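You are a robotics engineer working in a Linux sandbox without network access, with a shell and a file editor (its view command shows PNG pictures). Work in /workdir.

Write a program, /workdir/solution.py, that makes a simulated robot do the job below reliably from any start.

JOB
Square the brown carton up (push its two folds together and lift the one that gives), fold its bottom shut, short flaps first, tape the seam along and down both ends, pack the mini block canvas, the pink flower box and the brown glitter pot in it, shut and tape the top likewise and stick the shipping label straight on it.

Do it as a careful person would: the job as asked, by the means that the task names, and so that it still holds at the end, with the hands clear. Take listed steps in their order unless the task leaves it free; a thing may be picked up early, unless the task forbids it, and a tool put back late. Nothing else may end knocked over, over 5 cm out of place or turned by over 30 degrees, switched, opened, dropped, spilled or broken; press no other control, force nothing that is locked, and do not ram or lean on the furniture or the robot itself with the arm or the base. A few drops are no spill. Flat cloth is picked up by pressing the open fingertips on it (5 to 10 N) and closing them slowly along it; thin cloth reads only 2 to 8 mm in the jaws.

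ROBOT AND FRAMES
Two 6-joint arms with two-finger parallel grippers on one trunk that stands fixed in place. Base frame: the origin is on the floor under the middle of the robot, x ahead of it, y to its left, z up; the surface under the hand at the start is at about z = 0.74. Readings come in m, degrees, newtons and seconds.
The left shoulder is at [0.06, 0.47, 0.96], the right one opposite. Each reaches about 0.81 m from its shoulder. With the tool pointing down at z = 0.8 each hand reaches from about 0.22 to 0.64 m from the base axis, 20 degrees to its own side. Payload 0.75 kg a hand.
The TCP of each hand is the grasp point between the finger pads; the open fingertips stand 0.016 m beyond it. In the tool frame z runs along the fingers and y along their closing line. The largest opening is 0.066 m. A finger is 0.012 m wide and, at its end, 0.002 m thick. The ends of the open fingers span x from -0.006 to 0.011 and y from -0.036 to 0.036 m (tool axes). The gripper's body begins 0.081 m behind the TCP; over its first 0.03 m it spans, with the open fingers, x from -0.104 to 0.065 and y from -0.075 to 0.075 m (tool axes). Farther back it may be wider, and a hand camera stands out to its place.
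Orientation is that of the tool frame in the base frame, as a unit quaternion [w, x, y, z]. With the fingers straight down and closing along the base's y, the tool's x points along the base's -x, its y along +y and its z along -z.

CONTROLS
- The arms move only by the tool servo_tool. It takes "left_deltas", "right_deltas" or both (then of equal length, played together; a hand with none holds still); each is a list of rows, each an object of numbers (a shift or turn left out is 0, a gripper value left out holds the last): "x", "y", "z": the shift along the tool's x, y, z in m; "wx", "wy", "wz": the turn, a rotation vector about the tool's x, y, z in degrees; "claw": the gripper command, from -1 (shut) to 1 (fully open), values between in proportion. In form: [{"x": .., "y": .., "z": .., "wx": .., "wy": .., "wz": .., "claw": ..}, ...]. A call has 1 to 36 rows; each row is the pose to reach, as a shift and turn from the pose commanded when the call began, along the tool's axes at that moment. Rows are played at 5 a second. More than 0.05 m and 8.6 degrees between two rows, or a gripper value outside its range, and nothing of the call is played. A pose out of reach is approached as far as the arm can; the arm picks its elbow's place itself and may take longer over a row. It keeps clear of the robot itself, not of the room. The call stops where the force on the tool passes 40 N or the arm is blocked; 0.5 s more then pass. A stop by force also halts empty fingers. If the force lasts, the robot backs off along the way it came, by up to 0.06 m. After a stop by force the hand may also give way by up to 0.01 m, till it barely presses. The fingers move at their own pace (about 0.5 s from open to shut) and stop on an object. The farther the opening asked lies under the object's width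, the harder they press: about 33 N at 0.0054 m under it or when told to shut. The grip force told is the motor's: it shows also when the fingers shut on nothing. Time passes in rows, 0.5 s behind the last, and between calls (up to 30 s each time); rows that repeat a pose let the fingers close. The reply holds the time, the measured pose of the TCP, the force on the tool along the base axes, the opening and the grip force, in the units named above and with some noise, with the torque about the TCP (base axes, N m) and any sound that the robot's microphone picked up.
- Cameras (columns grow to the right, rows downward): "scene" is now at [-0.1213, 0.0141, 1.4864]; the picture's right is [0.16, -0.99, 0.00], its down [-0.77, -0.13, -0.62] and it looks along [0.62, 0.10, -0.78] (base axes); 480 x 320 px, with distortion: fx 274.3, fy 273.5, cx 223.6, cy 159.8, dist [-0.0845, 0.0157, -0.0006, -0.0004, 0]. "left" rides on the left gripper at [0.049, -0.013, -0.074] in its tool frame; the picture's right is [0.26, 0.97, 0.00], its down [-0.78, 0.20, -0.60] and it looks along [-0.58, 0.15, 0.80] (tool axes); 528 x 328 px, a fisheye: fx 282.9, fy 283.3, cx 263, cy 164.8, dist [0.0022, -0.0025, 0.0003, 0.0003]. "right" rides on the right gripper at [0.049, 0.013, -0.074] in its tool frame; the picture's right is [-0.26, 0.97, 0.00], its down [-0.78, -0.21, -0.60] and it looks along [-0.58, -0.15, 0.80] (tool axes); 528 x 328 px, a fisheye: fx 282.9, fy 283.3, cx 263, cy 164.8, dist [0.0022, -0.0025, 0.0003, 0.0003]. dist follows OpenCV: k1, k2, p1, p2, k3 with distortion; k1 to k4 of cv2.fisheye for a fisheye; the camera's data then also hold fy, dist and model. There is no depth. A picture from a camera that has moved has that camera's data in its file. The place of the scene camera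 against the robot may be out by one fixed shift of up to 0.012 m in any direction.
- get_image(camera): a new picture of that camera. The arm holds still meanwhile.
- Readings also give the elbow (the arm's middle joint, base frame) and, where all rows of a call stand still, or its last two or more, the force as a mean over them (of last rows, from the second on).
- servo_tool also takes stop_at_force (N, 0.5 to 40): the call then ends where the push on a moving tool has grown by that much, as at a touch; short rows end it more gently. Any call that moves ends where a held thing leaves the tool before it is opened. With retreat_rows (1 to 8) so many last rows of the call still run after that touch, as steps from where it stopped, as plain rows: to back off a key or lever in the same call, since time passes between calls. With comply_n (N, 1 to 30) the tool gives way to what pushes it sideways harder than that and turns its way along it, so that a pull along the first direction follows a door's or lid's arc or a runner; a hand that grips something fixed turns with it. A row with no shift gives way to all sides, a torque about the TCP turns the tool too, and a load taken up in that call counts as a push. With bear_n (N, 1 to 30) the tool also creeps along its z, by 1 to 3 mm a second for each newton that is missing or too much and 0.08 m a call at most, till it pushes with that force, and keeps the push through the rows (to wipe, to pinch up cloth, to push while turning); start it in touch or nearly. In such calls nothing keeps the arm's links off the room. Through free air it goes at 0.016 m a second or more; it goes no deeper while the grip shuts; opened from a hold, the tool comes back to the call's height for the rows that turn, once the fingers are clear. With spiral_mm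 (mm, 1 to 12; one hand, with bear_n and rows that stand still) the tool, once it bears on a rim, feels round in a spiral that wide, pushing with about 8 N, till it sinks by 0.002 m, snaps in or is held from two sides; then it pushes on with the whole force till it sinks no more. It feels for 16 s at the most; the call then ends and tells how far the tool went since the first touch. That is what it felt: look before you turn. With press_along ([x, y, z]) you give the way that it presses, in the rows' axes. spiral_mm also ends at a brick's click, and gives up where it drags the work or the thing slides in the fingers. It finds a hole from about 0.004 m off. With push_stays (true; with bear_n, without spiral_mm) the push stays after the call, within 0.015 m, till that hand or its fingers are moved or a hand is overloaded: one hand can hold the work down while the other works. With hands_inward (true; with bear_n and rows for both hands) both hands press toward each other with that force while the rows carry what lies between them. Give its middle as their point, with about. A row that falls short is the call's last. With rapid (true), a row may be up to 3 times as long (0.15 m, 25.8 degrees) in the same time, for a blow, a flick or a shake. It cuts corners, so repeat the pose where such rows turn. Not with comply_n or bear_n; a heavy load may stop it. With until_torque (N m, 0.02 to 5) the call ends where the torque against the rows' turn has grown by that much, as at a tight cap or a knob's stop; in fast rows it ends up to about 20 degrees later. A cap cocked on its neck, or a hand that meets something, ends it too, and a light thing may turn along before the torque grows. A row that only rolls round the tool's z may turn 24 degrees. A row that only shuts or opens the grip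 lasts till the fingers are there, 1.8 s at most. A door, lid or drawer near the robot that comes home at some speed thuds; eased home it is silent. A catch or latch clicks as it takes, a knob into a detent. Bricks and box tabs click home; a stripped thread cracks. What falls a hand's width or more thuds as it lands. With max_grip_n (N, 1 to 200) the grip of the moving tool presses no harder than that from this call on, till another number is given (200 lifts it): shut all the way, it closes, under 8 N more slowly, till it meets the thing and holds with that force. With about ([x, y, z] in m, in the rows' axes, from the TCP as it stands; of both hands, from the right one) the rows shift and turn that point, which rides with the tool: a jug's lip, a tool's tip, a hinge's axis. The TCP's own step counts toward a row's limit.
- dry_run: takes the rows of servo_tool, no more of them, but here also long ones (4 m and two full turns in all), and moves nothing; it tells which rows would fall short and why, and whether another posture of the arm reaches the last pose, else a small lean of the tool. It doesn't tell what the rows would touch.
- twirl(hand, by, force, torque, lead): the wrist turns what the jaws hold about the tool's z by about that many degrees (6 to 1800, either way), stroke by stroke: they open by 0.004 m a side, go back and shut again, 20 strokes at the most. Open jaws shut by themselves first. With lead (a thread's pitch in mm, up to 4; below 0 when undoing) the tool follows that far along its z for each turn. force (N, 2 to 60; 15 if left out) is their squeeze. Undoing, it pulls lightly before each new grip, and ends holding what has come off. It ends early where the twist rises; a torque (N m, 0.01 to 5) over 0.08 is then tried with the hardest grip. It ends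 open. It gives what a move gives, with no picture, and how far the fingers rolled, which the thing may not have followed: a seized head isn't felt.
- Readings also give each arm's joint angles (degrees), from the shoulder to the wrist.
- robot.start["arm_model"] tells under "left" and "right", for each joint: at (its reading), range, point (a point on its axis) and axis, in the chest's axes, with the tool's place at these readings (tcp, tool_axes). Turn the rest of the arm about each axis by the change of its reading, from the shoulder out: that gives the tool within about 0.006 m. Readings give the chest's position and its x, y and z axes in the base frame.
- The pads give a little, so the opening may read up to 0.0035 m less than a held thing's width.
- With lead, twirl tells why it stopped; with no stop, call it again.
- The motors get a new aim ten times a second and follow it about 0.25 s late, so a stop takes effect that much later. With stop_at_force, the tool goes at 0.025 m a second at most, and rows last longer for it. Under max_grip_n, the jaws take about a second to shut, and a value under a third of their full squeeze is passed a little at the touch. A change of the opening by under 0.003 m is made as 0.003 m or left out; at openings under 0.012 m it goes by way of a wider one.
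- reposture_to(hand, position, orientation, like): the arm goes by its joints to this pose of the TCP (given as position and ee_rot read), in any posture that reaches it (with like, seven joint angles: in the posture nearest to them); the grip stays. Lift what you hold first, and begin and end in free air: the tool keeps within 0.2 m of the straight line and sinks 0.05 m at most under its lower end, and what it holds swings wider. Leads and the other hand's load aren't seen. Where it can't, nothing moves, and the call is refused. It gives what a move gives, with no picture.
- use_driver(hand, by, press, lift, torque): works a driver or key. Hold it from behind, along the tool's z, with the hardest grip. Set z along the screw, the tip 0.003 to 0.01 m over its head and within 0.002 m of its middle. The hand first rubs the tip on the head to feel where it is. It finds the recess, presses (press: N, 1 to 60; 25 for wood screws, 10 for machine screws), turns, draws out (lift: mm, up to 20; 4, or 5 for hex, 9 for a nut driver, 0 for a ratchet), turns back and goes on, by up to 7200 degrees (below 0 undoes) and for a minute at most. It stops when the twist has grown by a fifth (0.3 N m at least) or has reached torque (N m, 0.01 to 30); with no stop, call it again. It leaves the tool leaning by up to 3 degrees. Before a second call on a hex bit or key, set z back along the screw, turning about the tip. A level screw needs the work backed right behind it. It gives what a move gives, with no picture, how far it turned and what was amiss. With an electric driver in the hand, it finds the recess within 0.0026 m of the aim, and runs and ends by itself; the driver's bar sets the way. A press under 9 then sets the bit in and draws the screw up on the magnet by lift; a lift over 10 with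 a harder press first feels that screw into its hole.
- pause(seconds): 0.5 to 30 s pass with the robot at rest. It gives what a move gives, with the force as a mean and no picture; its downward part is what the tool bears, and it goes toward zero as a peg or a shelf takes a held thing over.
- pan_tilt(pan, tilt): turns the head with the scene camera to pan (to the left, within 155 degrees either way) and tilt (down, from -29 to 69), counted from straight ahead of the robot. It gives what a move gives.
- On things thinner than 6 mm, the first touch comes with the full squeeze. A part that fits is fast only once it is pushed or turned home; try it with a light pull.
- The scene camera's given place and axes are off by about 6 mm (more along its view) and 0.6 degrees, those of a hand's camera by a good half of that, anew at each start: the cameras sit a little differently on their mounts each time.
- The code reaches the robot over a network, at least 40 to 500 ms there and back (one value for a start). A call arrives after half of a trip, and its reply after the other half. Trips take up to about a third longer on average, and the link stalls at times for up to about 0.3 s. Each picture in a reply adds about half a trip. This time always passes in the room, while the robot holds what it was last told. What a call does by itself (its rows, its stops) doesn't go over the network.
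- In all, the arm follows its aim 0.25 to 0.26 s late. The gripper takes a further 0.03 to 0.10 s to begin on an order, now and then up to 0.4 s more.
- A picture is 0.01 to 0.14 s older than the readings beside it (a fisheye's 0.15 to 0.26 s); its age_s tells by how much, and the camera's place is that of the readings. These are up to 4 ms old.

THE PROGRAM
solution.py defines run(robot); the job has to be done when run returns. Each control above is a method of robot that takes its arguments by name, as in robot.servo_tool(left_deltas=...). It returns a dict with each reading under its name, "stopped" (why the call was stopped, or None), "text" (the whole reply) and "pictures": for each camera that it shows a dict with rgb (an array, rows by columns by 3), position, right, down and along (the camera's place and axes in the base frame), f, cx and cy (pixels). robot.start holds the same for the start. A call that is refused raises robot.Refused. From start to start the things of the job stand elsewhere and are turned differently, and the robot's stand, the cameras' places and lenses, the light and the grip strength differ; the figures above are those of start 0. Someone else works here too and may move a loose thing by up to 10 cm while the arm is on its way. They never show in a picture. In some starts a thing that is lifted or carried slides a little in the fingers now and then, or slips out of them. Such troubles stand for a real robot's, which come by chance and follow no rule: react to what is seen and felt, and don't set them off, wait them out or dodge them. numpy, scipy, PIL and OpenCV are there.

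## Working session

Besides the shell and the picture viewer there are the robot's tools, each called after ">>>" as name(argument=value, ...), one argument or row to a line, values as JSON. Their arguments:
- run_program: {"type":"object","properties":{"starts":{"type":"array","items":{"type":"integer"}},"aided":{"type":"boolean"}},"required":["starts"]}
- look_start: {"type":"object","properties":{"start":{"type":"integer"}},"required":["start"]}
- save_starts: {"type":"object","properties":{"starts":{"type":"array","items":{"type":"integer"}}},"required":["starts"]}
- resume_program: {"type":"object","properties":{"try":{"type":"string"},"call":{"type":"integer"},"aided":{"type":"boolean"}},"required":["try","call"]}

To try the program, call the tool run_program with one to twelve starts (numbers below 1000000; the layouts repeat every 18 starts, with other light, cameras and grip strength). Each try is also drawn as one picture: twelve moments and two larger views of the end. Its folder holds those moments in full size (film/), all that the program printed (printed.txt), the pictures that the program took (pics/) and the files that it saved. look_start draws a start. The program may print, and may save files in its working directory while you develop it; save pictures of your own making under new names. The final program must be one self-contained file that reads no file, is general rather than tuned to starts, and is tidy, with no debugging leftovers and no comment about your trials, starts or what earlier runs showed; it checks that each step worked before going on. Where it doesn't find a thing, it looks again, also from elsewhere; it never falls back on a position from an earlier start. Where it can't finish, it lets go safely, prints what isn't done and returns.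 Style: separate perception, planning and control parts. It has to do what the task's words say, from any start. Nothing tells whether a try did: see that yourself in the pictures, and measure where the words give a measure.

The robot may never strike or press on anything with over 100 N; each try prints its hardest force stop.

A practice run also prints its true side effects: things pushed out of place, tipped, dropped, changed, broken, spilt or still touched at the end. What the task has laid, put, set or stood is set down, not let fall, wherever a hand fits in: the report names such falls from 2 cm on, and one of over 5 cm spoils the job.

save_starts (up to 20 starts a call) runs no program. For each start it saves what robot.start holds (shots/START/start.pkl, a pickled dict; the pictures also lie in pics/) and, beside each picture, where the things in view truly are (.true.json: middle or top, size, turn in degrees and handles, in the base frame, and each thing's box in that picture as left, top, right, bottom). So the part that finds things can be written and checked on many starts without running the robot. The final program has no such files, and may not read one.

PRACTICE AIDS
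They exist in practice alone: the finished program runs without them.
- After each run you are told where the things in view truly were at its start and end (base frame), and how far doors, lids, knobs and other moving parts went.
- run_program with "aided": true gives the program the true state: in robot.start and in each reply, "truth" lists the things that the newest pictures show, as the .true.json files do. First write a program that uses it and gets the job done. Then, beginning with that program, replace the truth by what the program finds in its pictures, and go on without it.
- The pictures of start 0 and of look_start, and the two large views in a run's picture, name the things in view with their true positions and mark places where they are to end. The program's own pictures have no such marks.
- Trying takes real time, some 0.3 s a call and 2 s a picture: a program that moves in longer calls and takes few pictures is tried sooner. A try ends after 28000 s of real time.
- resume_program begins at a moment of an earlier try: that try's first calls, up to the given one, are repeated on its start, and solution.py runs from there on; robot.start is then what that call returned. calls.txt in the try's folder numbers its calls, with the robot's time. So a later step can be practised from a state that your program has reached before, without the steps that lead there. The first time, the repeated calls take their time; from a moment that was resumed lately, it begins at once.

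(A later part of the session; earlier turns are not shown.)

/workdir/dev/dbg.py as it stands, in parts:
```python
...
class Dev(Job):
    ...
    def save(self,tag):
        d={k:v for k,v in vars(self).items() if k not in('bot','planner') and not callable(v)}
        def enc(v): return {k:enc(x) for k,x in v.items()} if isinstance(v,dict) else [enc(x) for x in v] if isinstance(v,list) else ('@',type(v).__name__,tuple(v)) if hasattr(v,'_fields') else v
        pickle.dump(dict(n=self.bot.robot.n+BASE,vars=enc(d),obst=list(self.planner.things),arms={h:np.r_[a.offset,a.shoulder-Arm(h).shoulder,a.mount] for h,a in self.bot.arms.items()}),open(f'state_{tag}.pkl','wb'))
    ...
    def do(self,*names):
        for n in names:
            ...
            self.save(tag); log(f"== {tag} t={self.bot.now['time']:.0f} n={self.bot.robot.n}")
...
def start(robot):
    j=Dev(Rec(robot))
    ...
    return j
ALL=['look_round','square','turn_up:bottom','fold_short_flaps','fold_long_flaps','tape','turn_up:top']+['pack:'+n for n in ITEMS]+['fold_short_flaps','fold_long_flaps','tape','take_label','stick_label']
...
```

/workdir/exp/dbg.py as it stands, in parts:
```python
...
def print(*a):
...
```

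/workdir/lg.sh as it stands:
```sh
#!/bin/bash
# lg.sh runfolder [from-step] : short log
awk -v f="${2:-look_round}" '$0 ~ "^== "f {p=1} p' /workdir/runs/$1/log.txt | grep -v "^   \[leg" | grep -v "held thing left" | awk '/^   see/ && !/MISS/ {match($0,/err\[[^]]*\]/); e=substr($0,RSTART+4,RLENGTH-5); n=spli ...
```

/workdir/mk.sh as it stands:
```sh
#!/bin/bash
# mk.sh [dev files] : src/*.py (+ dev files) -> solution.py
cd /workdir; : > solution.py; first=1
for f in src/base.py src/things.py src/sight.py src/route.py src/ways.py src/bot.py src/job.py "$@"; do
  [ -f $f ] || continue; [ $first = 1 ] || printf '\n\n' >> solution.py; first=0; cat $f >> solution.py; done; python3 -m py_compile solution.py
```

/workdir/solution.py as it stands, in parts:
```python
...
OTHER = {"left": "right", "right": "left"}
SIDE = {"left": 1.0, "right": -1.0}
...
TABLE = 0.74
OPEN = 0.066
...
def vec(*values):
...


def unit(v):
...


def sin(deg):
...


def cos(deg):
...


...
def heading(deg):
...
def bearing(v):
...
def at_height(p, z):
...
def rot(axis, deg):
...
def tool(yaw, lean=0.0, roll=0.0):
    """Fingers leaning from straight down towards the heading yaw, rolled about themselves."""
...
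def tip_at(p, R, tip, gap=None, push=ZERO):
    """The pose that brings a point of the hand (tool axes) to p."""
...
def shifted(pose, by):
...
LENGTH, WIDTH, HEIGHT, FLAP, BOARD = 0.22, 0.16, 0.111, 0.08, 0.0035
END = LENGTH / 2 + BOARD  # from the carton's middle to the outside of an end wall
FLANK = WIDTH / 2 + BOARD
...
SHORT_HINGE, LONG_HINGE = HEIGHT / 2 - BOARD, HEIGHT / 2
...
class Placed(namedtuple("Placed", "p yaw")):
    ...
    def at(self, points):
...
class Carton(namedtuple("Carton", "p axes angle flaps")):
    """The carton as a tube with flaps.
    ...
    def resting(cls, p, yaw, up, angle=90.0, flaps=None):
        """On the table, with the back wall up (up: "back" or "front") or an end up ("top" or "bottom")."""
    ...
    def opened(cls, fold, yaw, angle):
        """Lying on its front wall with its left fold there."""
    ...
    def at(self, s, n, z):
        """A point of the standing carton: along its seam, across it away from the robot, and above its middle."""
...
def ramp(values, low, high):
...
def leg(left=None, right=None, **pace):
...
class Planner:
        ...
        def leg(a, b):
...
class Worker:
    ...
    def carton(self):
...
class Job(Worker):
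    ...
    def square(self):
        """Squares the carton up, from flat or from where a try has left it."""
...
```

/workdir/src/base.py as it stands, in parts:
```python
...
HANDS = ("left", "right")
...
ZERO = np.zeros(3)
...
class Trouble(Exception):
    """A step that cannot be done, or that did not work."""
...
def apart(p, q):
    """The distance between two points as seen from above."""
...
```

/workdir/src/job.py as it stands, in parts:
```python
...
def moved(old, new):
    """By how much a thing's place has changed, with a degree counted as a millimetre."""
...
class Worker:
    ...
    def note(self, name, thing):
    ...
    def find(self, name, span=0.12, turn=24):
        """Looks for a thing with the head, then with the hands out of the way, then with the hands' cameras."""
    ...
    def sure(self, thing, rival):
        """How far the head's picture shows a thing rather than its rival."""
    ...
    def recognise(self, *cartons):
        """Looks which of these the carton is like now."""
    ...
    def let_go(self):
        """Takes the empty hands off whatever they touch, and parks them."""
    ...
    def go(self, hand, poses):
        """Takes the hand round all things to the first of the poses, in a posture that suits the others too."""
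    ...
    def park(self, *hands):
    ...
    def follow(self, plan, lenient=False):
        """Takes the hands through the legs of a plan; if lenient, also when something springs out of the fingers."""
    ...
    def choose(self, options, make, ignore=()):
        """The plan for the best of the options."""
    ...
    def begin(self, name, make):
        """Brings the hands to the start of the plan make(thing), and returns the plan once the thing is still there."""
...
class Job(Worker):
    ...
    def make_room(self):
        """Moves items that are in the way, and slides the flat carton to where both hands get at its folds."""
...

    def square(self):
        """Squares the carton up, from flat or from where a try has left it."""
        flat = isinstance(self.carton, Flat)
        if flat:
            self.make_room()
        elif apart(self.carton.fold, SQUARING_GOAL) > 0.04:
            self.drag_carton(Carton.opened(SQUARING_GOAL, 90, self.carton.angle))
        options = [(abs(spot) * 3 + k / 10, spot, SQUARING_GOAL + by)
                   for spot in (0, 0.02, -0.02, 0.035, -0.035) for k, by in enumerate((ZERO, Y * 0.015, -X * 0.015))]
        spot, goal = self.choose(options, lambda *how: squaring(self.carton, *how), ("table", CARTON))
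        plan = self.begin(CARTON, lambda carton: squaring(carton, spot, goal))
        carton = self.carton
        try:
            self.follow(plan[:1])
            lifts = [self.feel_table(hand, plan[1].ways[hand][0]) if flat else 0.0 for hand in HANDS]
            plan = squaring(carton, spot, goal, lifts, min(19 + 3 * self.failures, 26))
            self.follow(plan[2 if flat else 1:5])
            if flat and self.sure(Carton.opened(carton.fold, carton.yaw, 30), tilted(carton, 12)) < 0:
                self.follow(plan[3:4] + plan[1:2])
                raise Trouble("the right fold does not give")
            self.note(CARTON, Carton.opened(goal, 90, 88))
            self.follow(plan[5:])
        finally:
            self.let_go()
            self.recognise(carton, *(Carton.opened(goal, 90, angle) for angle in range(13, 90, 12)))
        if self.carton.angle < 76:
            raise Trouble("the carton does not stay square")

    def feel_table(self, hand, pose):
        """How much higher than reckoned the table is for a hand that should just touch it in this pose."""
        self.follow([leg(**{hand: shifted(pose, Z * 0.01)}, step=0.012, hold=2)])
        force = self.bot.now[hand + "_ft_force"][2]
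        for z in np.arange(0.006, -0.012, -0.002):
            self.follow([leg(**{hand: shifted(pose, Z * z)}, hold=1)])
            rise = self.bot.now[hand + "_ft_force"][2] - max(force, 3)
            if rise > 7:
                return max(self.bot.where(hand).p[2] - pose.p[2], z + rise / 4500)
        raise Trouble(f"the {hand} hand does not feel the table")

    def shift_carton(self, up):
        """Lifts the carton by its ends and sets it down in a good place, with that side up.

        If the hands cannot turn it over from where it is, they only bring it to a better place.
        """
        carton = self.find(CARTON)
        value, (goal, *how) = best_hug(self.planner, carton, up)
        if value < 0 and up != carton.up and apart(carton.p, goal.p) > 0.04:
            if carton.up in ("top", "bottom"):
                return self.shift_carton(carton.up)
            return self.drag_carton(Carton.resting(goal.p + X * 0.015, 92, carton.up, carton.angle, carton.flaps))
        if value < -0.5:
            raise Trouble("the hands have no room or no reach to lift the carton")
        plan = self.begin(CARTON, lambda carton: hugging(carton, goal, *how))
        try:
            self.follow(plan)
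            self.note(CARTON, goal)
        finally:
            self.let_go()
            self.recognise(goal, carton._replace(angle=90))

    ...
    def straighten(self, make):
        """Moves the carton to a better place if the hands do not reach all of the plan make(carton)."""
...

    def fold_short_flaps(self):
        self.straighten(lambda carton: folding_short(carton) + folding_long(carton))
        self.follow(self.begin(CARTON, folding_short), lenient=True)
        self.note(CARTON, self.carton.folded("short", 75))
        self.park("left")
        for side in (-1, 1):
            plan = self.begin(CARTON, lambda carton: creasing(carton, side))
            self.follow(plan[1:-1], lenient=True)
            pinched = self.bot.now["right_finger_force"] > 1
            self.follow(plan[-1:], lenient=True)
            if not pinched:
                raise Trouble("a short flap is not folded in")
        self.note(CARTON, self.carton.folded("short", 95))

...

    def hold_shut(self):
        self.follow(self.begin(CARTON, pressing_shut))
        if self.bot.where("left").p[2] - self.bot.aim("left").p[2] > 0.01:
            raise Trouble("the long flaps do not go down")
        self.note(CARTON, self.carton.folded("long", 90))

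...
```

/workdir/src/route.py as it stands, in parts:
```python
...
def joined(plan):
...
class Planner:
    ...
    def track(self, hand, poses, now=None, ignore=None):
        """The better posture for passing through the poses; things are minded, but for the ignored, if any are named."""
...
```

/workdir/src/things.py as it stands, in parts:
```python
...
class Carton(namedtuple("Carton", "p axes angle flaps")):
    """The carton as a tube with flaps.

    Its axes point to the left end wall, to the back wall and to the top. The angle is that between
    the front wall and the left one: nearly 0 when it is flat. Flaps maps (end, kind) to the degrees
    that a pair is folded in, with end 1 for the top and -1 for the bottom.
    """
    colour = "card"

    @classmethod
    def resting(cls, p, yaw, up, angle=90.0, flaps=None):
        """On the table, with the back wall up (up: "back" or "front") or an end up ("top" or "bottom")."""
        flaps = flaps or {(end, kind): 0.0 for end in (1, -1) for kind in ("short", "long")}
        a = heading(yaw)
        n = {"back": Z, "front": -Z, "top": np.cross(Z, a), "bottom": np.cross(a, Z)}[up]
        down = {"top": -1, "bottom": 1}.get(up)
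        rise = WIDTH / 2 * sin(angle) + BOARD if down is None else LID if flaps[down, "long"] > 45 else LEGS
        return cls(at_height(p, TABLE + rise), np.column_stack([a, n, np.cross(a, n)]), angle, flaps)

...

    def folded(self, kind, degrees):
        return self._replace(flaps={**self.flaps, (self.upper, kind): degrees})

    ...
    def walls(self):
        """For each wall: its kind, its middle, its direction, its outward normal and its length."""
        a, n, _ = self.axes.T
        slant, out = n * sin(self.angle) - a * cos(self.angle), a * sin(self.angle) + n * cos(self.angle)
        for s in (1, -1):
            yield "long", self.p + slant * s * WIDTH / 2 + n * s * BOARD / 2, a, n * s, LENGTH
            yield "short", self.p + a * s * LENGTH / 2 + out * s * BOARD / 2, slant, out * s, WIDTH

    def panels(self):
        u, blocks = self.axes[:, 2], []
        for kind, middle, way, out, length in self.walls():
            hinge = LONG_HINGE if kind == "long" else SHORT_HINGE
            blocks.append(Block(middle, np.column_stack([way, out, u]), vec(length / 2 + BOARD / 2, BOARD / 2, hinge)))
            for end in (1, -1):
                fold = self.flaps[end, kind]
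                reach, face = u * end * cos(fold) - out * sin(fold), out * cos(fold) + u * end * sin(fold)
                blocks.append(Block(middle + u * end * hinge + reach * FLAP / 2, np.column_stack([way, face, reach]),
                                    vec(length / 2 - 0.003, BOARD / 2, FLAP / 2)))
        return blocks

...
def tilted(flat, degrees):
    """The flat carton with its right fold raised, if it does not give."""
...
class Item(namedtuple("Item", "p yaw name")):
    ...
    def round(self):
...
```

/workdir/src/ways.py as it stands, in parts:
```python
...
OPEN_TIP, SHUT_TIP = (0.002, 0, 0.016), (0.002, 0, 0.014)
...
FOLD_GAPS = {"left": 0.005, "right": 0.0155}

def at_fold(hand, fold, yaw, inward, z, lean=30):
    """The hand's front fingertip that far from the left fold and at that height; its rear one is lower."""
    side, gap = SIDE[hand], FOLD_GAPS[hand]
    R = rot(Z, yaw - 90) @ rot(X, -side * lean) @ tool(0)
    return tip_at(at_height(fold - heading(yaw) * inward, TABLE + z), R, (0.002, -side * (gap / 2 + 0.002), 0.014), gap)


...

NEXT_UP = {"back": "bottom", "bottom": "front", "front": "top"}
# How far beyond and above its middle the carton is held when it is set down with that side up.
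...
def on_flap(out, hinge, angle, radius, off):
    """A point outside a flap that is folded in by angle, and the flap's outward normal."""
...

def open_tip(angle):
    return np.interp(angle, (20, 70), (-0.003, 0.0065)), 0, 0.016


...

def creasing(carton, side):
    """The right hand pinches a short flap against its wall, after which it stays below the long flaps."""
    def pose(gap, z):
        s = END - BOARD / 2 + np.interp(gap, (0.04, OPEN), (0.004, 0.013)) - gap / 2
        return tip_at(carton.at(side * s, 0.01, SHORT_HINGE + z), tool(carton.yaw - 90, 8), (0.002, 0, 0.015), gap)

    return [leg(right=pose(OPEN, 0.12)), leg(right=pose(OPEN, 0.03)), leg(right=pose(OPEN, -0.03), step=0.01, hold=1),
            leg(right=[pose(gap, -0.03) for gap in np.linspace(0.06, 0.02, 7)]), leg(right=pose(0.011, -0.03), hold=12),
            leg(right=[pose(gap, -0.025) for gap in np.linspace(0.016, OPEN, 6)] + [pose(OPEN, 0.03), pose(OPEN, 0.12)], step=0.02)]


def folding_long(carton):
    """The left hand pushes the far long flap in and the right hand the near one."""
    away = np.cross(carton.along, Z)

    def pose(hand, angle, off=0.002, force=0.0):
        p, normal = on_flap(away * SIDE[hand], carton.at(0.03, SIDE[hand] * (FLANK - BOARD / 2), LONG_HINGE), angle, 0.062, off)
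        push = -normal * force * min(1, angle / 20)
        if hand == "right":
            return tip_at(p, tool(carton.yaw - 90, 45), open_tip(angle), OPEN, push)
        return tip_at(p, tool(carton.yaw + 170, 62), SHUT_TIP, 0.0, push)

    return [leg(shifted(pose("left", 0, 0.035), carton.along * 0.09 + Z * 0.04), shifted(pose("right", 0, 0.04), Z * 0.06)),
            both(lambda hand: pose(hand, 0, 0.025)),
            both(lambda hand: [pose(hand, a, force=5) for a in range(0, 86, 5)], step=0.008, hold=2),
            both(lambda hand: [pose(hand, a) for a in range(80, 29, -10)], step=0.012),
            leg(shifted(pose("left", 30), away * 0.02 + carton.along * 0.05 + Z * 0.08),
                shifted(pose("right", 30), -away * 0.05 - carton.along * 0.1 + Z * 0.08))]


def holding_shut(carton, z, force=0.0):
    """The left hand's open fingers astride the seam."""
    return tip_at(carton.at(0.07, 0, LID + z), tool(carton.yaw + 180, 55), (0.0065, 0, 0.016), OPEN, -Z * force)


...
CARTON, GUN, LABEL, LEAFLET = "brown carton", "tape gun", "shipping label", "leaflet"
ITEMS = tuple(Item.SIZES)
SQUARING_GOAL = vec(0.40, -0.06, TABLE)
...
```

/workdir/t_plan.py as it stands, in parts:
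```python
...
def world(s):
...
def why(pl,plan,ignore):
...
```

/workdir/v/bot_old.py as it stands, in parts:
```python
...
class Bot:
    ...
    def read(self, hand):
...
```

```bash
cd /workdir && cp -r src old/src_093 && python3 - <<'P'
import re
s=open('src/ways.py').read()
a=s.index('def at_fold('); b=s.index('NEXT_UP =')
s=s[:a]+'''def at_fold(hand, fold, yaw, inward, z, lean=30, gap=None):
    """The hand's front fingertip that far from the left fold and at that height; its rear one is lower."""
    side, gap = SIDE[hand], gap or FOLD_GAPS[hand]
    R = rot(Z, yaw - 90) @ rot(X, -side * lean) @ tool(0)
    return tip_at(at_height(fold - heading(yaw) * inward, TABLE + z), R, (0.002, -side * (gap / 2 + 0.002), 0.014), gap)


def opening(carton, spot, goal, lifts=(0.0, 0.0), squeeze=19.0):
    """The hands squeeze the folds of the flat carton, at spot along them, raise the right one and let it spring back.

    Meanwhile they bring the middle of the left fold to goal and turn the carton to face the robot.
    """
    first, last = carton.fold + heading(carton.yaw + 90) * spot, goal - X * spot

    def hands(angle, force=0.0, off=0.0, rise=0.0, there=False):
        t, span = max(ramp(angle, 30, 75), there), vec(LENGTH + WIDTH * cos(angle), WIDTH * sin(angle))
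        fold, yaw = first + (last - first) * t, carton.yaw + (90 - carton.yaw) * t
        push = unit(span) * np.interp(angle, (0, 35, 80), (force, force * 0.8, min(force, 4)))
        low = 0.01 if there else np.interp(angle, (12, 20, 30), (0.0035, 0.010, 0.019))
        high = max(0.0085, BOARD + span[1] - 0.004 * ramp(angle, 30, 80))
        left = at_fold("left", fold, yaw, 0.001 - off, low + rise + lifts[0], np.interp(angle, (50, 80), (30, 42)))
        right = at_fold("right", fold, yaw, span[0] - 0.001 + off, high + rise + lifts[1])
        return left._replace(push=-heading(yaw) * push[0]), right._replace(push=heading(yaw) * push[0] - Z * push[1])

    def through(angles, step, force=squeeze, there=False):
        poses = [hands(max(angle, carton.angle), force, there=there) for angle in angles]
        return leg(*map(list, zip(*poses)), step=step, hold=2)

    return [leg(*hands(carton.angle, 0, 0.013, 0.055)), leg(*hands(carton.angle, 0, 0.01, 0.001), step=0.012, hold=2),
            leg(*hands(carton.angle), step=0.003),
            through((0, 0, 4, 8, 12), 0.006), through((20, 25, 30), 0.012), through(range(35, 76, 5), 0.012),
            through(range(70, 34, -5), 0.015, 0, True), leg(*hands(35, 0, 0.015, 0, True), step=0.008),
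            leg(*hands(35, 0, 0.02, 0.06, True))]


def overbending(carton):
    """The right hand's open fingers, astride the right fold, take it far beyond square, so that the tube stays square.

    Up to square the left hand keeps the tube from sliding; beyond that the upper finger presses it on the table.
    """
    def left(angle, off=0.0, rise=0.0):
        z, lean = np.interp(angle, (50, 88), (0.01, 0.035)), np.interp(angle, (50, 88), (30, 47))
        return at_fold("left", carton.fold, carton.yaw, ((z - BOARD) * cos(angle) - BOARD) / sin(angle) - off, z + rise, lean)

    def right(angle, off=0.0, rise=0.0, force=0.0):
        z = WIDTH * sin(angle) + 2 * BOARD + (0.002 if force else 0.007)
        inward = LENGTH + ((z - 0.039) * cos(angle) + BOARD) / sin(angle) - 0.058
        return at_fold("right", carton.fold, carton.yaw, inward + off, z + rise, gap=OPEN)._replace(push=-Z * force)

    first = min(carton.angle - 6, 70)
    rising = np.linspace(first, 88, 12)
    beyond = [right(angle, force=np.interp(angle, (95, 115), (8, 4))) for angle in range(90, 136, 5)]
    return [leg(left(first, 0.02, 0.06), right(first, 0.055, 0.06)), leg(left(first, 0.012), right(first, 0.055), step=0.015),
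            leg([left(angle) for angle in rising], [right(angle) for angle in rising], step=0.012), leg(right=beyond[0], hold=2),
            leg(left=[left(88, 0.04, 0.02), left(88, 0.13, 0.16)]), leg(right=beyond, step=0.014, hold=3),
            leg(right=[right(angle, force=2) for angle in range(130, 99, -5)] + [right(95), right(85), right(78, 0.01, 0.01)], step=0.014),
            leg(right=right(78, 0.02, 0.07))]


def squaring(carton, spot, goal):
    return opening(carton, spot, goal) + overbending(Carton.opened(goal, 90, 40))


'''+s[b:]
a=s.index('def open_tip('); b=s.index('def creasing(')
s=s[:a]+'''def pushing_flap(out, hinge, angle, lean, off=0.002, force=0.0):
    """Open fingers side by side on a flap. They do not slide on it as long as they are about square to it."""
    p, normal = on_flap(out, hinge, angle, np.interp(angle, (70, 120), (0.066, 0.04)), off)
    tip = np.interp(angle + lean - 90, (-25, 25), (-0.003, 0.0065)), 0, 0.016
    return tip_at(p, tool(bearing(-out), lean), tip, OPEN, -normal * force)


def flap_force(angle):
    return np.interp(angle, (0, 15, 70, 120), (0, 3, 4, 6.5))


def folding_short(carton, hand, backing):
    """A hand pushes in the short flap on its side. The other one holds against it, backing above the opposite hinge."""
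    out = carton.along * SIDE[hand]

    def pushing(angle, off=0.002, force=0.0):
        lean = np.interp(angle, (0, 10, 50, 90, 135), (80, 76, 45, 45, 30))
        return pushing_flap(out, carton.at(SIDE[hand] * (END - BOARD / 2), 0, SHORT_HINGE), angle, lean, off, force)

    def holding(off, force=0.0):
        p = carton.at(-SIDE[hand] * (END + off), 0, SHORT_HINGE + backing)
        return tip_at(p, tool(bearing(out), 80, 180), OPEN_TIP, OPEN, out * force)

    def hands(pushes, holds, **pace):
        return leg(**{hand: pushes, OTHER[hand]: holds}, **pace)

    angles = range(0, 126, 5)
    return [hands(pushing(0, 0.035), holding(0.035)), hands(pushing(0), holding(0), step=0.01, hold=1),
            hands([pushing(a, force=flap_force(a)) for a in angles],
                  [holding(0, flap_force(a) * max(0.0, cos(a) - 0.2 * sin(a))) for a in angles], step=0.01, hold=2),
            leg(**{hand: [pushing(a) for a in range(125, 49, -15)]}, step=0.015),
            hands(shifted(pushing(50), (out + Z) * 0.07), holding(0.04))]


'''+s[b:]
a=s.index('def folding_long('); b=s.index('def holding_shut(')
s=s[:a]+'''def folding_long(carton, backing):
    """The right hand pushes the near long flap in and holds it down; then the left hand pushes in the far one.

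    Before that the left hand holds against the right one, backing above the far hinge.
    """
    away = np.cross(carton.along, Z)

    def near(angle, off=0.002, force=0.0):
        return pushing_flap(-away, carton.at(0.03, BOARD / 2 - FLANK, LONG_HINGE), angle, np.clip(86 - angle, 10, NEAR_LEAN), off, force)

    def far(angle, radius, off=0.003, force=0.0):
        p, normal = on_flap(away, carton.at(0.04, FLANK - BOARD / 2, LONG_HINGE), angle, radius, off)
        return tip_at(p, tool(carton.yaw + 148, np.interp(angle, (0, 90), (70, 60))), SHUT_TIP, 0.0, -normal * force)

    angles = range(0, 91, 5)
    return [leg(shifted(far(0, backing, 0.035), carton.along * 0.09 + Z * 0.04), shifted(near(0, 0.02), Z * 0.05)),
            leg(far(0, backing, 0.025), near(0, 0.015)), leg(far(0, backing), near(0), step=0.008, hold=1),
            leg([far(0, backing, force=flap_force(a) * max(0.0, cos(a) - 0.2 * sin(a))) for a in angles],
                [near(a, force=flap_force(a)) for a in angles], step=0.008),
            leg([far(0, backing, 0.012), far(0, 0.062, 0.012)], [near(90, force=9)] * 2, step=0.012),
            leg(left=[far(a, 0.062, force=flap_force(a)) for a in angles[:-1]], step=0.008, hold=2),
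            leg([far(a, 0.062) for a in range(80, 29, -10)], [near(a) for a in range(80, 29, -10)], step=0.012),
            leg(shifted(far(30, 0.062), away * 0.02 + carton.along * 0.05 + Z * 0.08),
                shifted(near(30), -away * 0.02 - carton.along * 0.05 + Z * 0.08))]


NEAR_LEAN = 76


'''+s[b:]
open('src/ways.py','w').write(s)
P
cat > t_flap.py <<'P'
import os; os.system('./mk.sh')
from t_plan import *
import solution as S
W,pl=world(0)
for n in ITEMS: del pl.things[n]
shut={(1,'short'):0,(1,'long'):0,(-1,'short'):95,(-1,'long'):90}
for up,fl in (('bottom',None),('top',shut)):
  for x,y,yaw in ((.385,-.195,112),(.385,-.18,105),(.4,-.21,115),(.37,-.17,100)):
    c=Carton.resting(vec(x,y,0),yaw,up,90,fl)
    print(up,x,y,yaw)
    for nm,plan in (('sR',folding_short(c,'right',.035)),('sR-',folding_short(c,'right',-.012)),('sL',folding_short(c,'left',-.012)),('L',folding_long(c,.04)),('L-',folding_long(c,-.012))):
        print('  ',nm,why(pl,plan,(CARTON,)),end=' |')
    print()
print(why(pl,overbending(Carton.opened(SQUARING_GOAL,90,40)),(CARTON,)))
P
python3 t_flap.py | sed 's/  */ /g'
```

```text
bottom 0.385 -0.195 112
 sR l m 4 c 55 atform r m 17 c154 pe gun | sR- l m 2 c 38 atform r m 17 c154 pe gun | sL l m-14 c135 atform r m 21 c 20 pe gun | L l m 9 c164 eaflet r m 27 c126 atform | L- l m 7 c127 label r m 27 c126 atform |
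bottom 0.385 -0.18 105
 sR l m 19 c 85 atform r m 24 c159 pe gun | sR- l m 13 c 75 table r m 24 c159 pe gun | sL l m 23 c152 atform r m 28 c 32 pe gun | L l m-32 c156 eaflet r m 35 c126 atform | L- l m-26 c123 label r m 35 c126 atform |
bottom 0.4 -0.21 115
 sR l m -1 c 55 atform r m 13 c140 eaflet | sR- l m -2 c 38 atform r m 13 c140 eaflet | sL l m-24 c137 atform r m 16 c 20 pe gun | L l m 0 c158 eaflet r m 23 c127 atform | L- l m 3 c132 label r m 23 c127 atform |
bottom 0.37 -0.17 100
 sR l m 25 c 96 atform r m 29 c167 table | sR- l m 18 c 75 table r m 29 c167 table | sL l m 11 c156 atform r m 33 c 35 pe gun | L l m-43 c153 eaflet r m 37 c126 atform | L- l m-36 c123 label r m 37 c126 atform |
top 0.385 -0.195 112
 sR l m 5 c 38 atform r m 22 c 79 pe gun | sR- l m 5 c -2 table r m 22 c 79 pe gun | sL l m-19 c 76 atform r m 19 c-13 pe gun | L l m 5 c105 label r m 14 c 50 atform | L- l m -1 c 58 label r m 14 c 50 atform |
top 0.385 -0.18 105
 sR l m 10 c 45 table r m 28 c 88 pe gun | sR- l m 22 c -2 table r m 28 c 88 pe gun | sL l m 9 c 91 table r m 24 c -9 pe gun | L l m-24 c102 label r m 20 c 50 atform | L- l m-26 c 53 label r m 20 c 50 atform |
top 0.4 -0.21 115
 sR l m -3 c 38 atform r m 17 c 76 pe gun | sR- l m -3 c -2 table r m 17 c 76 pe gun | sL l m-45 c 78 atform r m 14 c-24 pe gun | L l m 1 c109 label r m 10 c 51 atform | L- l m -4 c 66 label r m 10 c 51 atform |
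top 0.37 -0.17 100
 sR l m 15 c 45 table r m 30 c 91 table | sR- l m 10 c -2 table r m 30 c 91 table | sL l m 14 c 91 table r m 28 c -8 pe gun | L l m-35 c101 label r m 24 c 50 atform | L- l m-36 c 52 label r m 24 c 50 atform |
 l m 14 c 1 table r m 42 c 72 pe gun
```

```bash
cd /workdir && python3 - <<'P'
s=open('src/ways.py').read()
a=s.index('def flap_force('); b=s.index('def holding_shut(')
s=s[:a]+'''def flap_force(angle):
    return np.interp(angle, (0, 15, 70, 120), (0, 3, 4, 6.5))


def counter_force(angle):
    """What the other hand has to bear of the push on a flap."""
    return flap_force(angle) * max(0.0, cos(angle) - 0.2 * sin(angle))


def folding_short(carton, hand):
    """A hand pushes in the short flap on its side.

    The left hand holds against the right one, low on the other flap; the right hand does so by pinching its flap.
    """
    out, angles = carton.along * SIDE[hand], range(0, 126, 5)

    def pushing(angle, off=0.002, force=0.0):
        lean = np.interp(angle, (90, 135), (45, 30)) + (np.interp(angle, (0, 10, 50), (35, 31, 0)) if hand == "right" else 0)
        return pushing_flap(out, carton.at(SIDE[hand] * (END - BOARD / 2), 0, SHORT_HINGE), angle, lean, off, force)

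    def holding(off, force=0.0):
        if hand == "left":
            return pinching(carton, -1, 0.011, -0.03)._replace(push=out * force - Z * 3)
        return tip_at(carton.at(END + off, 0, SHORT_HINGE + 0.035), tool(bearing(out), 82), OPEN_TIP, OPEN, out * force)

    def hands(pushes, holds, **pace):
        return leg(**{hand: pushes, OTHER[hand]: holds}, **pace)

    return [hands(pushing(0, 0.035), holding(0.035)), hands(pushing(0), holding(0), step=0.01, hold=1),
            hands([pushing(a, force=flap_force(a)) for a in angles], [holding(0, counter_force(a)) for a in angles], step=0.01, hold=2),
            leg(**{hand: [pushing(a) for a in range(125, 49, -15)]}, step=0.015),
            hands(shifted(pushing(50), (out + Z) * 0.07), holding(0.04))]


def pinching(carton, side, gap, z):
    s = END - BOARD / 2 + np.interp(gap, (0.04, OPEN), (0.004, 0.013)) - gap / 2
    return tip_at(carton.at(side * s, 0.01, SHORT_HINGE + z), tool(carton.yaw - 90, 8), (0.002, 0, 0.015), gap)


def creasing(carton, side):
    """The right hand pinches a short flap against its wall, after which it stays below the long flaps."""
    def pose(gap, z):
        return pinching(carton, side, gap, z)

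    return [leg(right=pose(OPEN, 0.12)), leg(right=pose(OPEN, 0.03)), leg(right=pose(OPEN, -0.03), step=0.01, hold=1),
            leg(right=[pose(gap, -0.03) for gap in np.linspace(0.06, 0.02, 7)]), leg(right=pose(0.011, -0.03), hold=12),
            leg(right=[pose(gap, -0.025) for gap in np.linspace(0.016, OPEN, 6)] + [pose(OPEN, 0.03), pose(OPEN, 0.12)], step=0.02)]


def folding_long(carton):
    """The right hand pushes the near long flap in and holds it down; then the left hand pushes in the far one.

    Before that the left hand holds against the right one, low on the far flap.
    """
    away, angles = np.cross(carton.along, Z), range(0, 91, 5)

    def near(angle, off=0.002, force=0.0):
        return pushing_flap(-away, carton.at(0.04, BOARD / 2 - FLANK, LONG_HINGE), angle, np.clip(86 - angle, 10, 76), off, force)

    def far(angle, radius=0.062, off=0.003, force=0.0):
        p, normal = on_flap(away, carton.at(0.055, FLANK - BOARD / 2, LONG_HINGE), angle, radius, off)
        return tip_at(p, tool(max(carton.yaw + 150, 262), np.interp(angle, (0, 90), (72, 60))), SHUT_TIP, 0.0, -normal * force)

    return [leg(shifted(far(0, off=0.035), carton.along * 0.08 + Z * 0.02), shifted(near(0, 0.02), Z * 0.05)),
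            leg(far(0, 0.038, 0.025), near(0, 0.015)), leg(far(0, 0.038), near(0), step=0.008, hold=1),
            leg([far(0, 0.038, force=counter_force(a)) for a in angles], [near(a, force=flap_force(a)) for a in angles], step=0.008),
            leg([far(0, 0.038, 0.012), far(0, off=0.012)], [near(90, force=7)] * 2, step=0.012),
            leg(left=[far(a, force=flap_force(a)) for a in angles[:-1]], step=0.008, hold=2),
            leg([far(a) for a in range(80, 29, -10)], [near(a) for a in range(80, 29, -10)], step=0.012),
            leg(shifted(far(30), away * 0.02 + carton.along * 0.05 + Z * 0.08),
                shifted(near(30), -away * 0.02 - carton.along * 0.05 + Z * 0.08))]


'''+s[b:]
open('src/ways.py','w').write(s)

s=open('src/job.py').read()
a=s.index('    def square(self):'); b=s.index('    def feel_table(')
s=s[:a]+'''    def open_up(self):
        """Pushes the folds of the flat carton together and raises the right one, until it stays partly open."""
        self.make_room()
        options = [(abs(spot) * 3 + k / 10, spot, SQUARING_GOAL + by)
                   for spot in (0, 0.02, -0.02, 0.035, -0.035) for k, by in enumerate((ZERO, Y * 0.015, -X * 0.015))]
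        spot, goal = self.choose(options, lambda *how: squaring(self.carton, *how), ("table", CARTON))
        plan = self.begin(CARTON, lambda carton: opening(carton, spot, goal))
        carton = self.carton
        try:
            self.follow(plan[:1])
            lifts = [self.feel_table(hand, plan[1].ways[hand][0]) if isinstance(carton, Flat) else 0.0 for hand in HANDS]
            plan = opening(carton, spot, goal, lifts, min(19 + 3 * self.failures, 26))
            self.follow(plan[1:5])
            if isinstance(carton, Flat) and self.sure(Carton.opened(carton.fold, carton.yaw, 30), tilted(carton, 12)) < 0:
                self.follow(plan[3:4] + plan[1:2])
                raise Trouble("the right fold does not give")
            self.note(CARTON, Carton.opened(goal, 90, 40))
            self.follow(plan[5:])
        finally:
            self.let_go()
            self.recognise(carton, *(Carton.opened(goal, 90, angle) for angle in range(12, 62, 8)))
        if self.carton.angle < 25:
            raise Trouble("the carton does not stay open")

    def square(self):
        if self.carton.angle < 25:
            self.open_up()
        plan = self.begin(CARTON, overbending)
        fold, yaw = self.carton.fold, self.carton.yaw
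        try:
            self.note(CARTON, Carton.opened(fold, yaw, 88))
            self.follow(plan, lenient=True)
        finally:
            self.let_go()
            self.recognise(*(Carton.opened(fold, yaw, angle) for angle in range(28, 101, 12)))
        if self.carton.angle < 76:
            raise Trouble("the carton does not stay square")

'''+s[b:]
a=s.index('    def fold_short_flaps('); b=s.index('    def hold_shut(')
s=s[:a]+'''    def stayed(self, carton):
        """Whether the carton is still where it was, as it is if its flaps gave way to the hands."""
        return moved(carton, self.find(CARTON)) < 0.03

    def fold_short_flaps(self):
        self.straighten(folding)
        self.follow(self.begin(CARTON, lambda carton: folding_short(carton, "right")), lenient=True)
        if not self.stayed(self.note(CARTON, self.carton.folded("short", 0, 70))):
            raise Trouble("the right short flap does not give")
        with self.pinched(-1):
            plan = folding_short(self.carton, "left")
            self.go("left", joined(plan)["left"])
            self.follow(plan, lenient=True)
            self.note(CARTON, self.carton.folded("short", 70, 95))
        self.park("left")
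        with self.pinched(1):
            self.note(CARTON, self.carton.folded("short", 95, 95))

    @contextlib.contextmanager
    def pinched(self, side):
        """The right hand pinches a short flap against its wall meanwhile."""
        plan = self.begin(CARTON, lambda carton: creasing(carton, side))
        self.follow(plan[1:-1], lenient=True)
        try:
            if self.bot.now["right_finger_force"] < 1:
                raise Trouble("a short flap is not folded in")
            yield
        finally:
            self.follow(plan[-1:], lenient=True)

    def fold_long_flaps(self):
        self.straighten(folding_long)
        self.follow(self.begin(CARTON, folding_long)[1:], lenient=True)
        carton = self.note(CARTON, self.carton.folded("long", 48, 48))
        self.park()
        if not self.stayed(carton):
            raise Trouble("the long flaps do not give")
        if self.sure(self.carton, self.carton.folded("long", 0, 0)) < 0:
            self.note(CARTON, self.carton.folded("long", 0, 0))
            raise Trouble("the long flaps are not folded in")

'''+s[b:]
s=s.replace('self.carton.folded("long", 90))','self.carton.folded("long", 90, 90))')
s=s.replace('''        if value < 0 and up != carton.up and apart(carton.p, goal.p) > 0.04:''','''        if value < -0.3 and up != carton.up and apart(carton.p, goal.p) > 0.04:''')
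open('src/job.py','w').write(s)

s=open('src/ways.py').read()
s=s.replace('''def holding_shut(''','''def folding(carton):
    return folding_short(carton, "right") + folding_long(carton)


def holding_shut(''',1)
open('src/ways.py','w').write(s)

s=open('src/things.py').read()
s=s.replace('''Flaps maps (end, kind) to the degrees
    that a pair is folded in, with end 1 for the top and -1 for the bottom.''','''Flaps maps (end, kind) to the degrees
    that the two of a pair are folded in, the left or back one first, with end 1 for the top and -1 for the bottom.''')
s=s.replace('{(end, kind): 0.0 for','{(end, kind): (0, 0) for').replace('flaps[down, "long"] > 45','min(flaps[down, "long"]) > 45')
s=s.replace('def folded(self, kind, degrees):','def folded(self, kind, *degrees):')
s=s.replace('''"""For each wall: its kind, its middle, its direction, its outward normal and its length."""''','''"""For each wall: its kind, which of the two it is, its middle, its direction, its outward normal and its length."""''')
s=s.replace('for s in (1, -1):\n            yield "long", self.p','for which, s in enumerate((1, -1)):\n            yield "long", which, self.p').replace('yield "short", self.p','yield "short", which, self.p')
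s=s.replace('for kind, middle, way, out, length in self.walls()','for kind, which, middle, way, out, length in self.walls()').replace('fold = self.flaps[end, kind]\n','fold = self.flaps[end, kind][which]\n')
open('src/things.py','w').write(s)

s=open('t_flap.py').read()
s=s.replace("shut={(1,'short'):0,(1,'long'):0,(-1,'short'):95,(-1,'long'):90}","shut={(1,'short'):(0,0),(1,'long'):(0,0),(-1,'short'):(95,95),(-1,'long'):(90,90)}")
s=s.replace("(('sR',folding_short(c,'right',.035)),('sR-',folding_short(c,'right',-.012)),('sL',folding_short(c,'left',-.012)),('L',folding_long(c,.04)),('L-',folding_long(c,-.012)))","(('sR',folding_short(c,'right')),('sL',folding_short(c,'left')),('L',folding_long(c)))")
s=s.replace("print('  ',nm,why(pl,plan,(CARTON,)),end=' |')","print('  ',nm,*[round(pl.track(h,P).margin) for h,P in joined(plan).items()],end=' |')").replace("print(up,x,y,yaw)","print(up,x,y,yaw,end='')")
open('t_flap.py','w').write(s)
P
python3 t_flap.py | sed 's/  */ /g'
```

```text
bottom 0.385 -0.195 112 sR 40 17 | sL 25 45 | L 17 29 |
bottom 0.385 -0.18 105 sR 40 24 | sL 28 45 | L 15 35 |
bottom 0.4 -0.21 115 sR 39 13 | sL 19 45 | L 15 24 |
bottom 0.37 -0.17 100 sR 41 29 | sL 31 45 | L 18 37 |
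top 0.385 -0.195 112 sR 31 22 | sL 21 45 | L 11 15 |
top 0.385 -0.18 105 sR 32 28 | sL 23 45 | L 9 21 |
top 0.4 -0.21 115 sR 29 17 | sL 16 45 | L 9 11 |
top 0.37 -0.17 100 sR 32 30 | sL 25 45 | L 11 26 |
 l m 14 c 1 table r m 42 c 72 pe gun
```

```bash
cd /workdir
cat > dev/x.py <<'E'
TRIES=2
def run(robot):
    j=start(robot); j.do(*ALL)
E
./mk.sh dev/dbg.py dev/x.py
```

```text
(no output)
```

>>> run_program(
  starts=[0,1,2],
  aided=true,
)

```text
start 0: the program ran to its end; ended at 249 s after 127 calls; force stops 0; side effects: order carton back is still touched; picture: runs/094_start0/film.png
truly, at the start (base frame, m): brown carton middle [0.422, -0.118, 0.742], turned -86.0 degrees; mini block canvas middle [0.333, 0.07, 0.757], turned -72.0 degrees; brown carton inside top [0.373, -0.122, 0.823], turned -86.0 degrees; pink flower box middle [0.364, 0.203, 0.757], turned -141.0 degrees; brown glitter pot middle [0.497, 0.037, 0.76], turned -92.0 degrees; shipping label middle [0.49, 0.184, 0.815], turned -94.0 degrees; label feeder middle [0.516, 0.182, 0.777], turned -94.0 degrees; brown carton back bottom flap middle [0.339, -0.285, 0.751], turned to 0.0 degrees (shut 90.0, open 0.0); brown carton left bottom flap middle [0.328, -0.095, 0.748], turned to 0.0 degrees (shut 90.0, open 0.0); brown carton back wall middle [0.435, -0.278, 0.751], turned to 178.0 degrees (shut 90.0, open 0.0); brown carton left wall middle [0.42, -0.088, 0.748], turned to 2.0 degrees (shut 90.0, open 0.0); brown carton front bottom flap middle [0.326, -0.125, 0.742], turned to 0.0 degrees (shut 90.0, open 0.0); brown carton back top flap middle [0.531, -0.27, 0.751], turned to 0.0 degrees (shut 90.0, open 0.0); brown carton left top flap middle [0.512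, -0.081, 0.748], turned to 0.0 degrees (shut 90.0, open 0.0); brown carton front top flap middle [0.518, -0.111, 0.742], turned to 0.0 degrees (shut 90.0, open 0.0); carton leaflet middle [0.728, -0.132, 0.873], turned -94.0 degrees
truly, at the end (base frame, m): brown carton middle [0.393, -0.315, 0.829], turned -100.0 degrees; mini block canvas middle [0.385, 0.317, 0.757], turned 70.0 degrees; brown carton inside top [0.322, -0.28, 0.882], turned -100.0 degrees; pink flower box middle [0.364, 0.203, 0.757], turned -141.0 degrees; brown glitter pot middle [0.497, 0.037, 0.76], turned -92.0 degrees; shipping label middle [0.49, 0.184, 0.815], turned -94.0 degrees; brown carton right wall middle [0.351, -0.457, 0.937], turned to 34.3 degrees (shut 90.0, open 0.0); brown carton back wall middle [0.343, -0.395, 0.961], turned to 145.7 degrees (shut 90.0, open 0.0); brown carton right top flap middle [0.438, -0.458, 0.969], turned to 0.3 degrees (shut 90.0, open 0.0); brown carton right bottom flap middle [0.265, -0.455, 0.905], turned to -0.0 degrees (shut 90.0, open 0.0); brown carton back top flap middle [0.434, -0.397, 0.994], turned to 0.0 degrees (shut 90.0, open 0.0); brown carton back bottom flap middle [0.253, -0.394, 0.928], turned to 0.0 degrees (shut 90.0, open 0.0); brown carton front top flap middle [0.484, -0.316, 0.863], turned to 0.7 degrees (shut 90.0, open 0.0); brown carton front bottom flap middle [0.303, -0.313, 0.796], turned to 0.8 degrees (shut 90.0, open 0.0); brown carton left wall middle [0.386, -0.254, 0.853], turned to 34.3 degrees (shut 90.0, open 0.0); brown carton left top flap middle [0.472, -0.255, 0.885], turned to -0.1 degrees (shut 90.0, open 0.0)
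truly, parts that move: brown carton back bottom flap turns from 90 (shut) to 0 (open) degrees: 0 at the start, 0 to 0 on the way, 0 at the end; brown carton left bottom flap turns from 90 (shut) to 0 (open) degrees: 0 at the start, 0 to 0 on the way, 0 at the end; brown carton back wall turns from 90 (shut) to 0 (open) degrees: 178 at the start, 101.5 to 178 on the way, 145.7 at the end; brown carton left wall turns from 90 (shut) to 0 (open) degrees: 2 at the start, 2 to 78.6 on the way, 34.3 at the end; brown carton front bottom flap turns from 90 (shut) to 0 (open) degrees: 0 at the start, 0 to 0.8 on the way, 0.8 at the end; brown carton back top flap turns from 90 (shut) to 0 (open) degrees: 0 at the start, 0 to 0 on the way, 0 at the end; brown carton left top flap turns from 90 (shut) to 0 (open) degrees: 0 at the start, -0.1 to 0 on the way, -0.1 at the end; brown carton front top flap turns from 90 (shut) to 0 (open) degrees: 0 at the start, 0 to 0.7 on the way, 0.7 at the end
trouble: the left hand does not get to [ 0.42 -0.19  0.83]
trouble: the left hand does not get to [ 0.42 -0.19  0.83]
GAVE UP square the left hand does not get to [ 0.42 -0.19  0.83]

start 1: the program ran to its end; ended at 292 s after 149 calls; force stops 0; side effects: order carton back is still touched; picture: runs/094_start1/film.png
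truly, at the start (base frame, m): brown carton middle [0.413, -0.122, 0.742], turned -94.0 degrees; mini block canvas middle [0.299, 0.066, 0.757], turned -100.0 degrees; brown carton inside top [0.364, -0.119, 0.823], turned -94.0 degrees; pink flower box middle [0.326, 0.215, 0.757], turned 162.0 degrees; brown glitter pot middle [0.41, 0.093, 0.76], turned -62.0 degrees; shipping label middle [0.556, 0.093, 0.815], turned -69.0 degrees; brown carton left bottom flap middle [0.323, -0.086, 0.748], turned to 0.0 degrees (shut 90.0, open 0.0); brown carton front bottom flap middle [0.317, -0.116, 0.742], turned to 0.0 degrees (shut 90.0, open 0.0); brown carton left wall middle [0.415, -0.092, 0.748], turned to 2.0 degrees (shut 90.0, open 0.0); label feeder middle [0.58, 0.102, 0.777], turned -69.0 degrees; brown carton back bottom flap middle [0.306, -0.275, 0.751], turned to 0.0 degrees (shut 90.0, open 0.0); brown carton back wall middle [0.402, -0.282, 0.751], turned to 178.0 degrees (shut 90.0, open 0.0); brown carton left top flap middle [0.507, -0.099, 0.748], turned to 0.0 degrees (shut 90.0, open 0.0); brown carton front top flap middle [0.509, -0.129, 0.742], turned to 0.0 degrees (shut 90.0, open 0.0); brown carton back top flap middle [0.498, -0.288, 0.751], turned to 0.0 degrees (shut 90.0, open 0.0); carton leaflet middle [0.667, -0.206, 0.873], turned -90.0 degrees
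truly, at the end (base frame, m): brown carton middle [0.421, -0.321, 0.831], turned -101.0 degrees; mini block canvas middle [0.299, 0.066, 0.757], turned -100.0 degrees; brown carton inside top [0.351, -0.282, 0.883], turned -101.0 degrees; pink flower box middle [0.326, 0.215, 0.757], turned 162.0 degrees; brown glitter pot middle [0.413, 0.162, 0.76], turned -83.0 degrees; shipping label middle [0.556, 0.093, 0.815], turned -69.0 degrees; brown carton right wall middle [0.377, -0.456, 0.945], turned to 35.2 degrees (shut 90.0, open 0.0); brown carton right bottom flap middle [0.29, -0.454, 0.914], turned to -0.0 degrees (shut 90.0, open 0.0); brown carton back wall middle [0.371, -0.393, 0.967], turned to 144.8 degrees (shut 90.0, open 0.0); brown carton back bottom flap middle [0.28, -0.391, 0.935], turned to 0.0 degrees (shut 90.0, open 0.0); brown carton right top flap middle [0.464, -0.458, 0.976], turned to 0.2 degrees (shut 90.0, open 0.0); brown carton back top flap middle [0.461, -0.395, 1.0], turned to 0.0 degrees (shut 90.0, open 0.0); red tape gun middle [0.406, -0.531, 0.769], turned 13.0 degrees; brown carton front bottom flap middle [0.33, -0.318, 0.8], turned to 1.1 degrees (shut 90.0, open 0.0); brown carton front top flap middle [0.512, -0.323, 0.864], turned to 0.3 degrees (shut 90.0, open 0.0); brown carton left wall middle [0.414, -0.257, 0.854], turned to 35.2 degrees (shut 90.0, open 0.0)
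truly, parts that move: brown carton left bottom flap turns from 90 (shut) to 0 (open) degrees: 0 at the start, 0 to 0 on the way, 0 at the end; brown carton front bottom flap turns from 90 (shut) to 0 (open) degrees: 0 at the start, 0 to 1.1 on the way, 1.1 at the end; brown carton left wall turns from 90 (shut) to 0 (open) degrees: 2 at the start, 2 to 80.9 on the way, 35.2 at the end; brown carton back bottom flap turns from 90 (shut) to 0 (open) degrees: 0 at the start, 0 to 0 on the way, 0 at the end; brown carton back wall turns from 90 (shut) to 0 (open) degrees: 178 at the start, 99.1 to 178 on the way, 144.8 at the end; brown carton left top flap turns from 90 (shut) to 0 (open) degrees: 0 at the start, 0 to 0 on the way, 0 at the end; brown carton front top flap turns from 90 (shut) to 0 (open) degrees: 0 at the start, 0 to 0.3 on the way, 0.3 at the end; brown carton back top flap turns from 90 (shut) to 0 (open) degrees: 0 at the start, 0 to 0 on the way, 0 at the end
trouble: the left hand does not get to [ 0.47 -0.19  0.82]
trouble: the left hand does not get to [ 0.46 -0.19  0.83]
GAVE UP square the left hand does not get to [ 0.46 -0.19  0.83]

start 2: the program ran to its end; ended at 228 s after 136 calls; force stops 7, the hardest at 43 N; side effects: order carton right is still touched; order carton back is still touched; picture: runs/094_start2/film.png
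truly, at the start (base frame, m): brown carton middle [0.442, -0.074, 0.742], turned -91.0 degrees; mini block canvas middle [0.443, 0.182, 0.757], turned -56.0 degrees; brown carton inside top [0.392, -0.073, 0.823], turned -91.0 degrees; pink flower box middle [0.431, 0.28, 0.757], turned 92.0 degrees; brown glitter pot middle [0.541, 0.116, 0.76], turned 159.0 degrees; shipping label middle [0.549, 0.256, 0.815], turned -94.0 degrees; brown carton left bottom flap middle [0.35, -0.042, 0.748], turned to 0.0 degrees (shut 90.0, open 0.0); brown carton front bottom flap middle [0.346, -0.072, 0.742], turned to 0.0 degrees (shut 90.0, open 0.0); brown carton left wall middle [0.442, -0.044, 0.748], turned to 2.0 degrees (shut 90.0, open 0.0); brown carton back bottom flap middle [0.342, -0.232, 0.751], turned to 0.0 degrees (shut 90.0, open 0.0); brown carton back wall middle [0.439, -0.234, 0.751], turned to 178.0 degrees (shut 90.0, open 0.0); brown carton left top flap middle [0.535, -0.046, 0.748], turned to 0.0 degrees (shut 90.0, open 0.0); brown carton front top flap middle [0.538, -0.076, 0.742], turned to 0.0 degrees (shut 90.0, open 0.0); brown carton back top flap middle [0.535, -0.236, 0.751], turned to 0.0 degrees (shut 90.0, open 0.0); label feeder middle [0.575, 0.254, 0.777], turned -94.0 degrees; carton leaflet middle [0.715, -0.061, 0.873], turned -95.0 degrees
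truly, at the end (base frame, m): brown carton middle [0.409, -0.336, 0.815], turned -102.0 degrees; mini block canvas middle [0.443, 0.182, 0.757], turned -56.0 degrees; brown carton inside top [0.349, -0.293, 0.876], turned -102.0 degrees; pink flower box middle [0.431, 0.28, 0.757], turned 92.0 degrees; brown glitter pot middle [0.541, 0.116, 0.76], turned 159.0 degrees; shipping label middle [0.549, 0.256, 0.815], turned -94.0 degrees; brown carton right wall middle [0.371, -0.464, 0.936], turned to 39.1 degrees (shut 90.0, open 0.0); brown carton right bottom flap middle [0.281, -0.455, 0.917], turned to -0.0 degrees (shut 90.0, open 0.0); brown carton back wall middle [0.372, -0.396, 0.961], turned to 140.9 degrees (shut 90.0, open 0.0); brown carton back bottom flap middle [0.278, -0.386, 0.942], turned to 0.0 degrees (shut 90.0, open 0.0); brown carton right top flap middle [0.461, -0.473, 0.955], turned to -0.0 degrees (shut 90.0, open 0.0); brown carton back top flap middle [0.466, -0.405, 0.981], turned to 0.0 degrees (shut 90.0, open 0.0); brown carton front bottom flap middle [0.315, -0.326, 0.796], turned to 1.5 degrees (shut 90.0, open 0.0); brown carton front top flap middle [0.503, -0.345, 0.835], turned to 0.5 degrees (shut 90.0, open 0.0); brown carton left wall middle [0.41, -0.267, 0.84], turned to 39.1 degrees (shut 90.0, open 0.0); brown carton left bottom flap middle [0.32, -0.259, 0.821], turned to 0.0 degrees (shut 90.0, open 0.0)
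truly, parts that move: brown carton left bottom flap turns from 90 (shut) to 0 (open) degrees: 0 at the start, 0 to 0 on the way, 0 at the end; brown carton front bottom flap turns from 90 (shut) to 0 (open) degrees: 0 at the start, 0 to 1.9 on the way, 1.5 at the end; brown carton left wall turns from 90 (shut) to 0 (open) degrees: 2 at the start, 2 to 79.7 on the way, 39.1 at the end; brown carton back bottom flap turns from 90 (shut) to 0 (open) degrees: 0 at the start, 0 to 0 on the way, 0 at the end; brown carton back wall turns from 90 (shut) to 0 (open) degrees: 178 at the start, 100.3 to 178 on the way, 140.9 at the end; brown carton left top flap turns from 90 (shut) to 0 (open) degrees: 0 at the start, 0 to 0 on the way, 0 at the end; brown carton front top flap turns from 90 (shut) to 0 (open) degrees: 0 at the start, 0 to 0.5 on the way, 0.5 at the end; brown carton back top flap turns from 90 (shut) to 0 (open) degrees: 0 at the start, 0 to 0 on the way, 0 at the end
trouble: the left hand does not get to [ 0.48 -0.21  0.82]
trouble: the left hand does not get to [ 0.45 -0.21  0.82]
GAVE UP square the left hand does not get to [ 0.45 -0.21  0.82]
```

```bash
cd /workdir && ./lg.sh 094_start1 square 130 | tail -12; ls runs/094_start1/film runs/094_start1/pics | tail -12 | tr '\n' ' '; python3 - <<'P'
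from PIL import Image
im=Image.open('runs/094_start1/film.png'); print(im.size)
w,h=im.size
im.crop((0,int(h*0.62),w,h)).save('v/a.png')
P
```

```text
   see n=115 carton [ 0.461 -0.369] 87 s0.50 err[ 68. -15. -95.] -2 tilt20 bw=145 lw=35 rw=35
   !! call 118 STOP short
   !! call 122 STOP short
   !! call 126 STOP short
   !! call 130 STOP short
   !! call 134 STOP short
TROUBLE n=135 t=250 the left hand does not get to [ 0.47 -0.19  0.82]
   recovered n=136
   see n=137 carton [ 0.446 -0.362] 87 s0.51 err[ 53.  -8. -91.] -2 tilt20 bw=145 lw=35 rw=35
TROUBLE n=148 t=290 the left hand does not get to [ 0.46 -0.19  0.83]
   recovered n=149
GAVE UP the left hand does not get to [ 0.46 -0.19  0.83]
103_scene.json 103_scene.png 106_scene.json 106_scene.png 126_scene.json 126_scene.png 135_scene.json 135_scene.png 136_scene.json 136_scene.png 163_scene.json 163_scene.png (1280, 1000)
```

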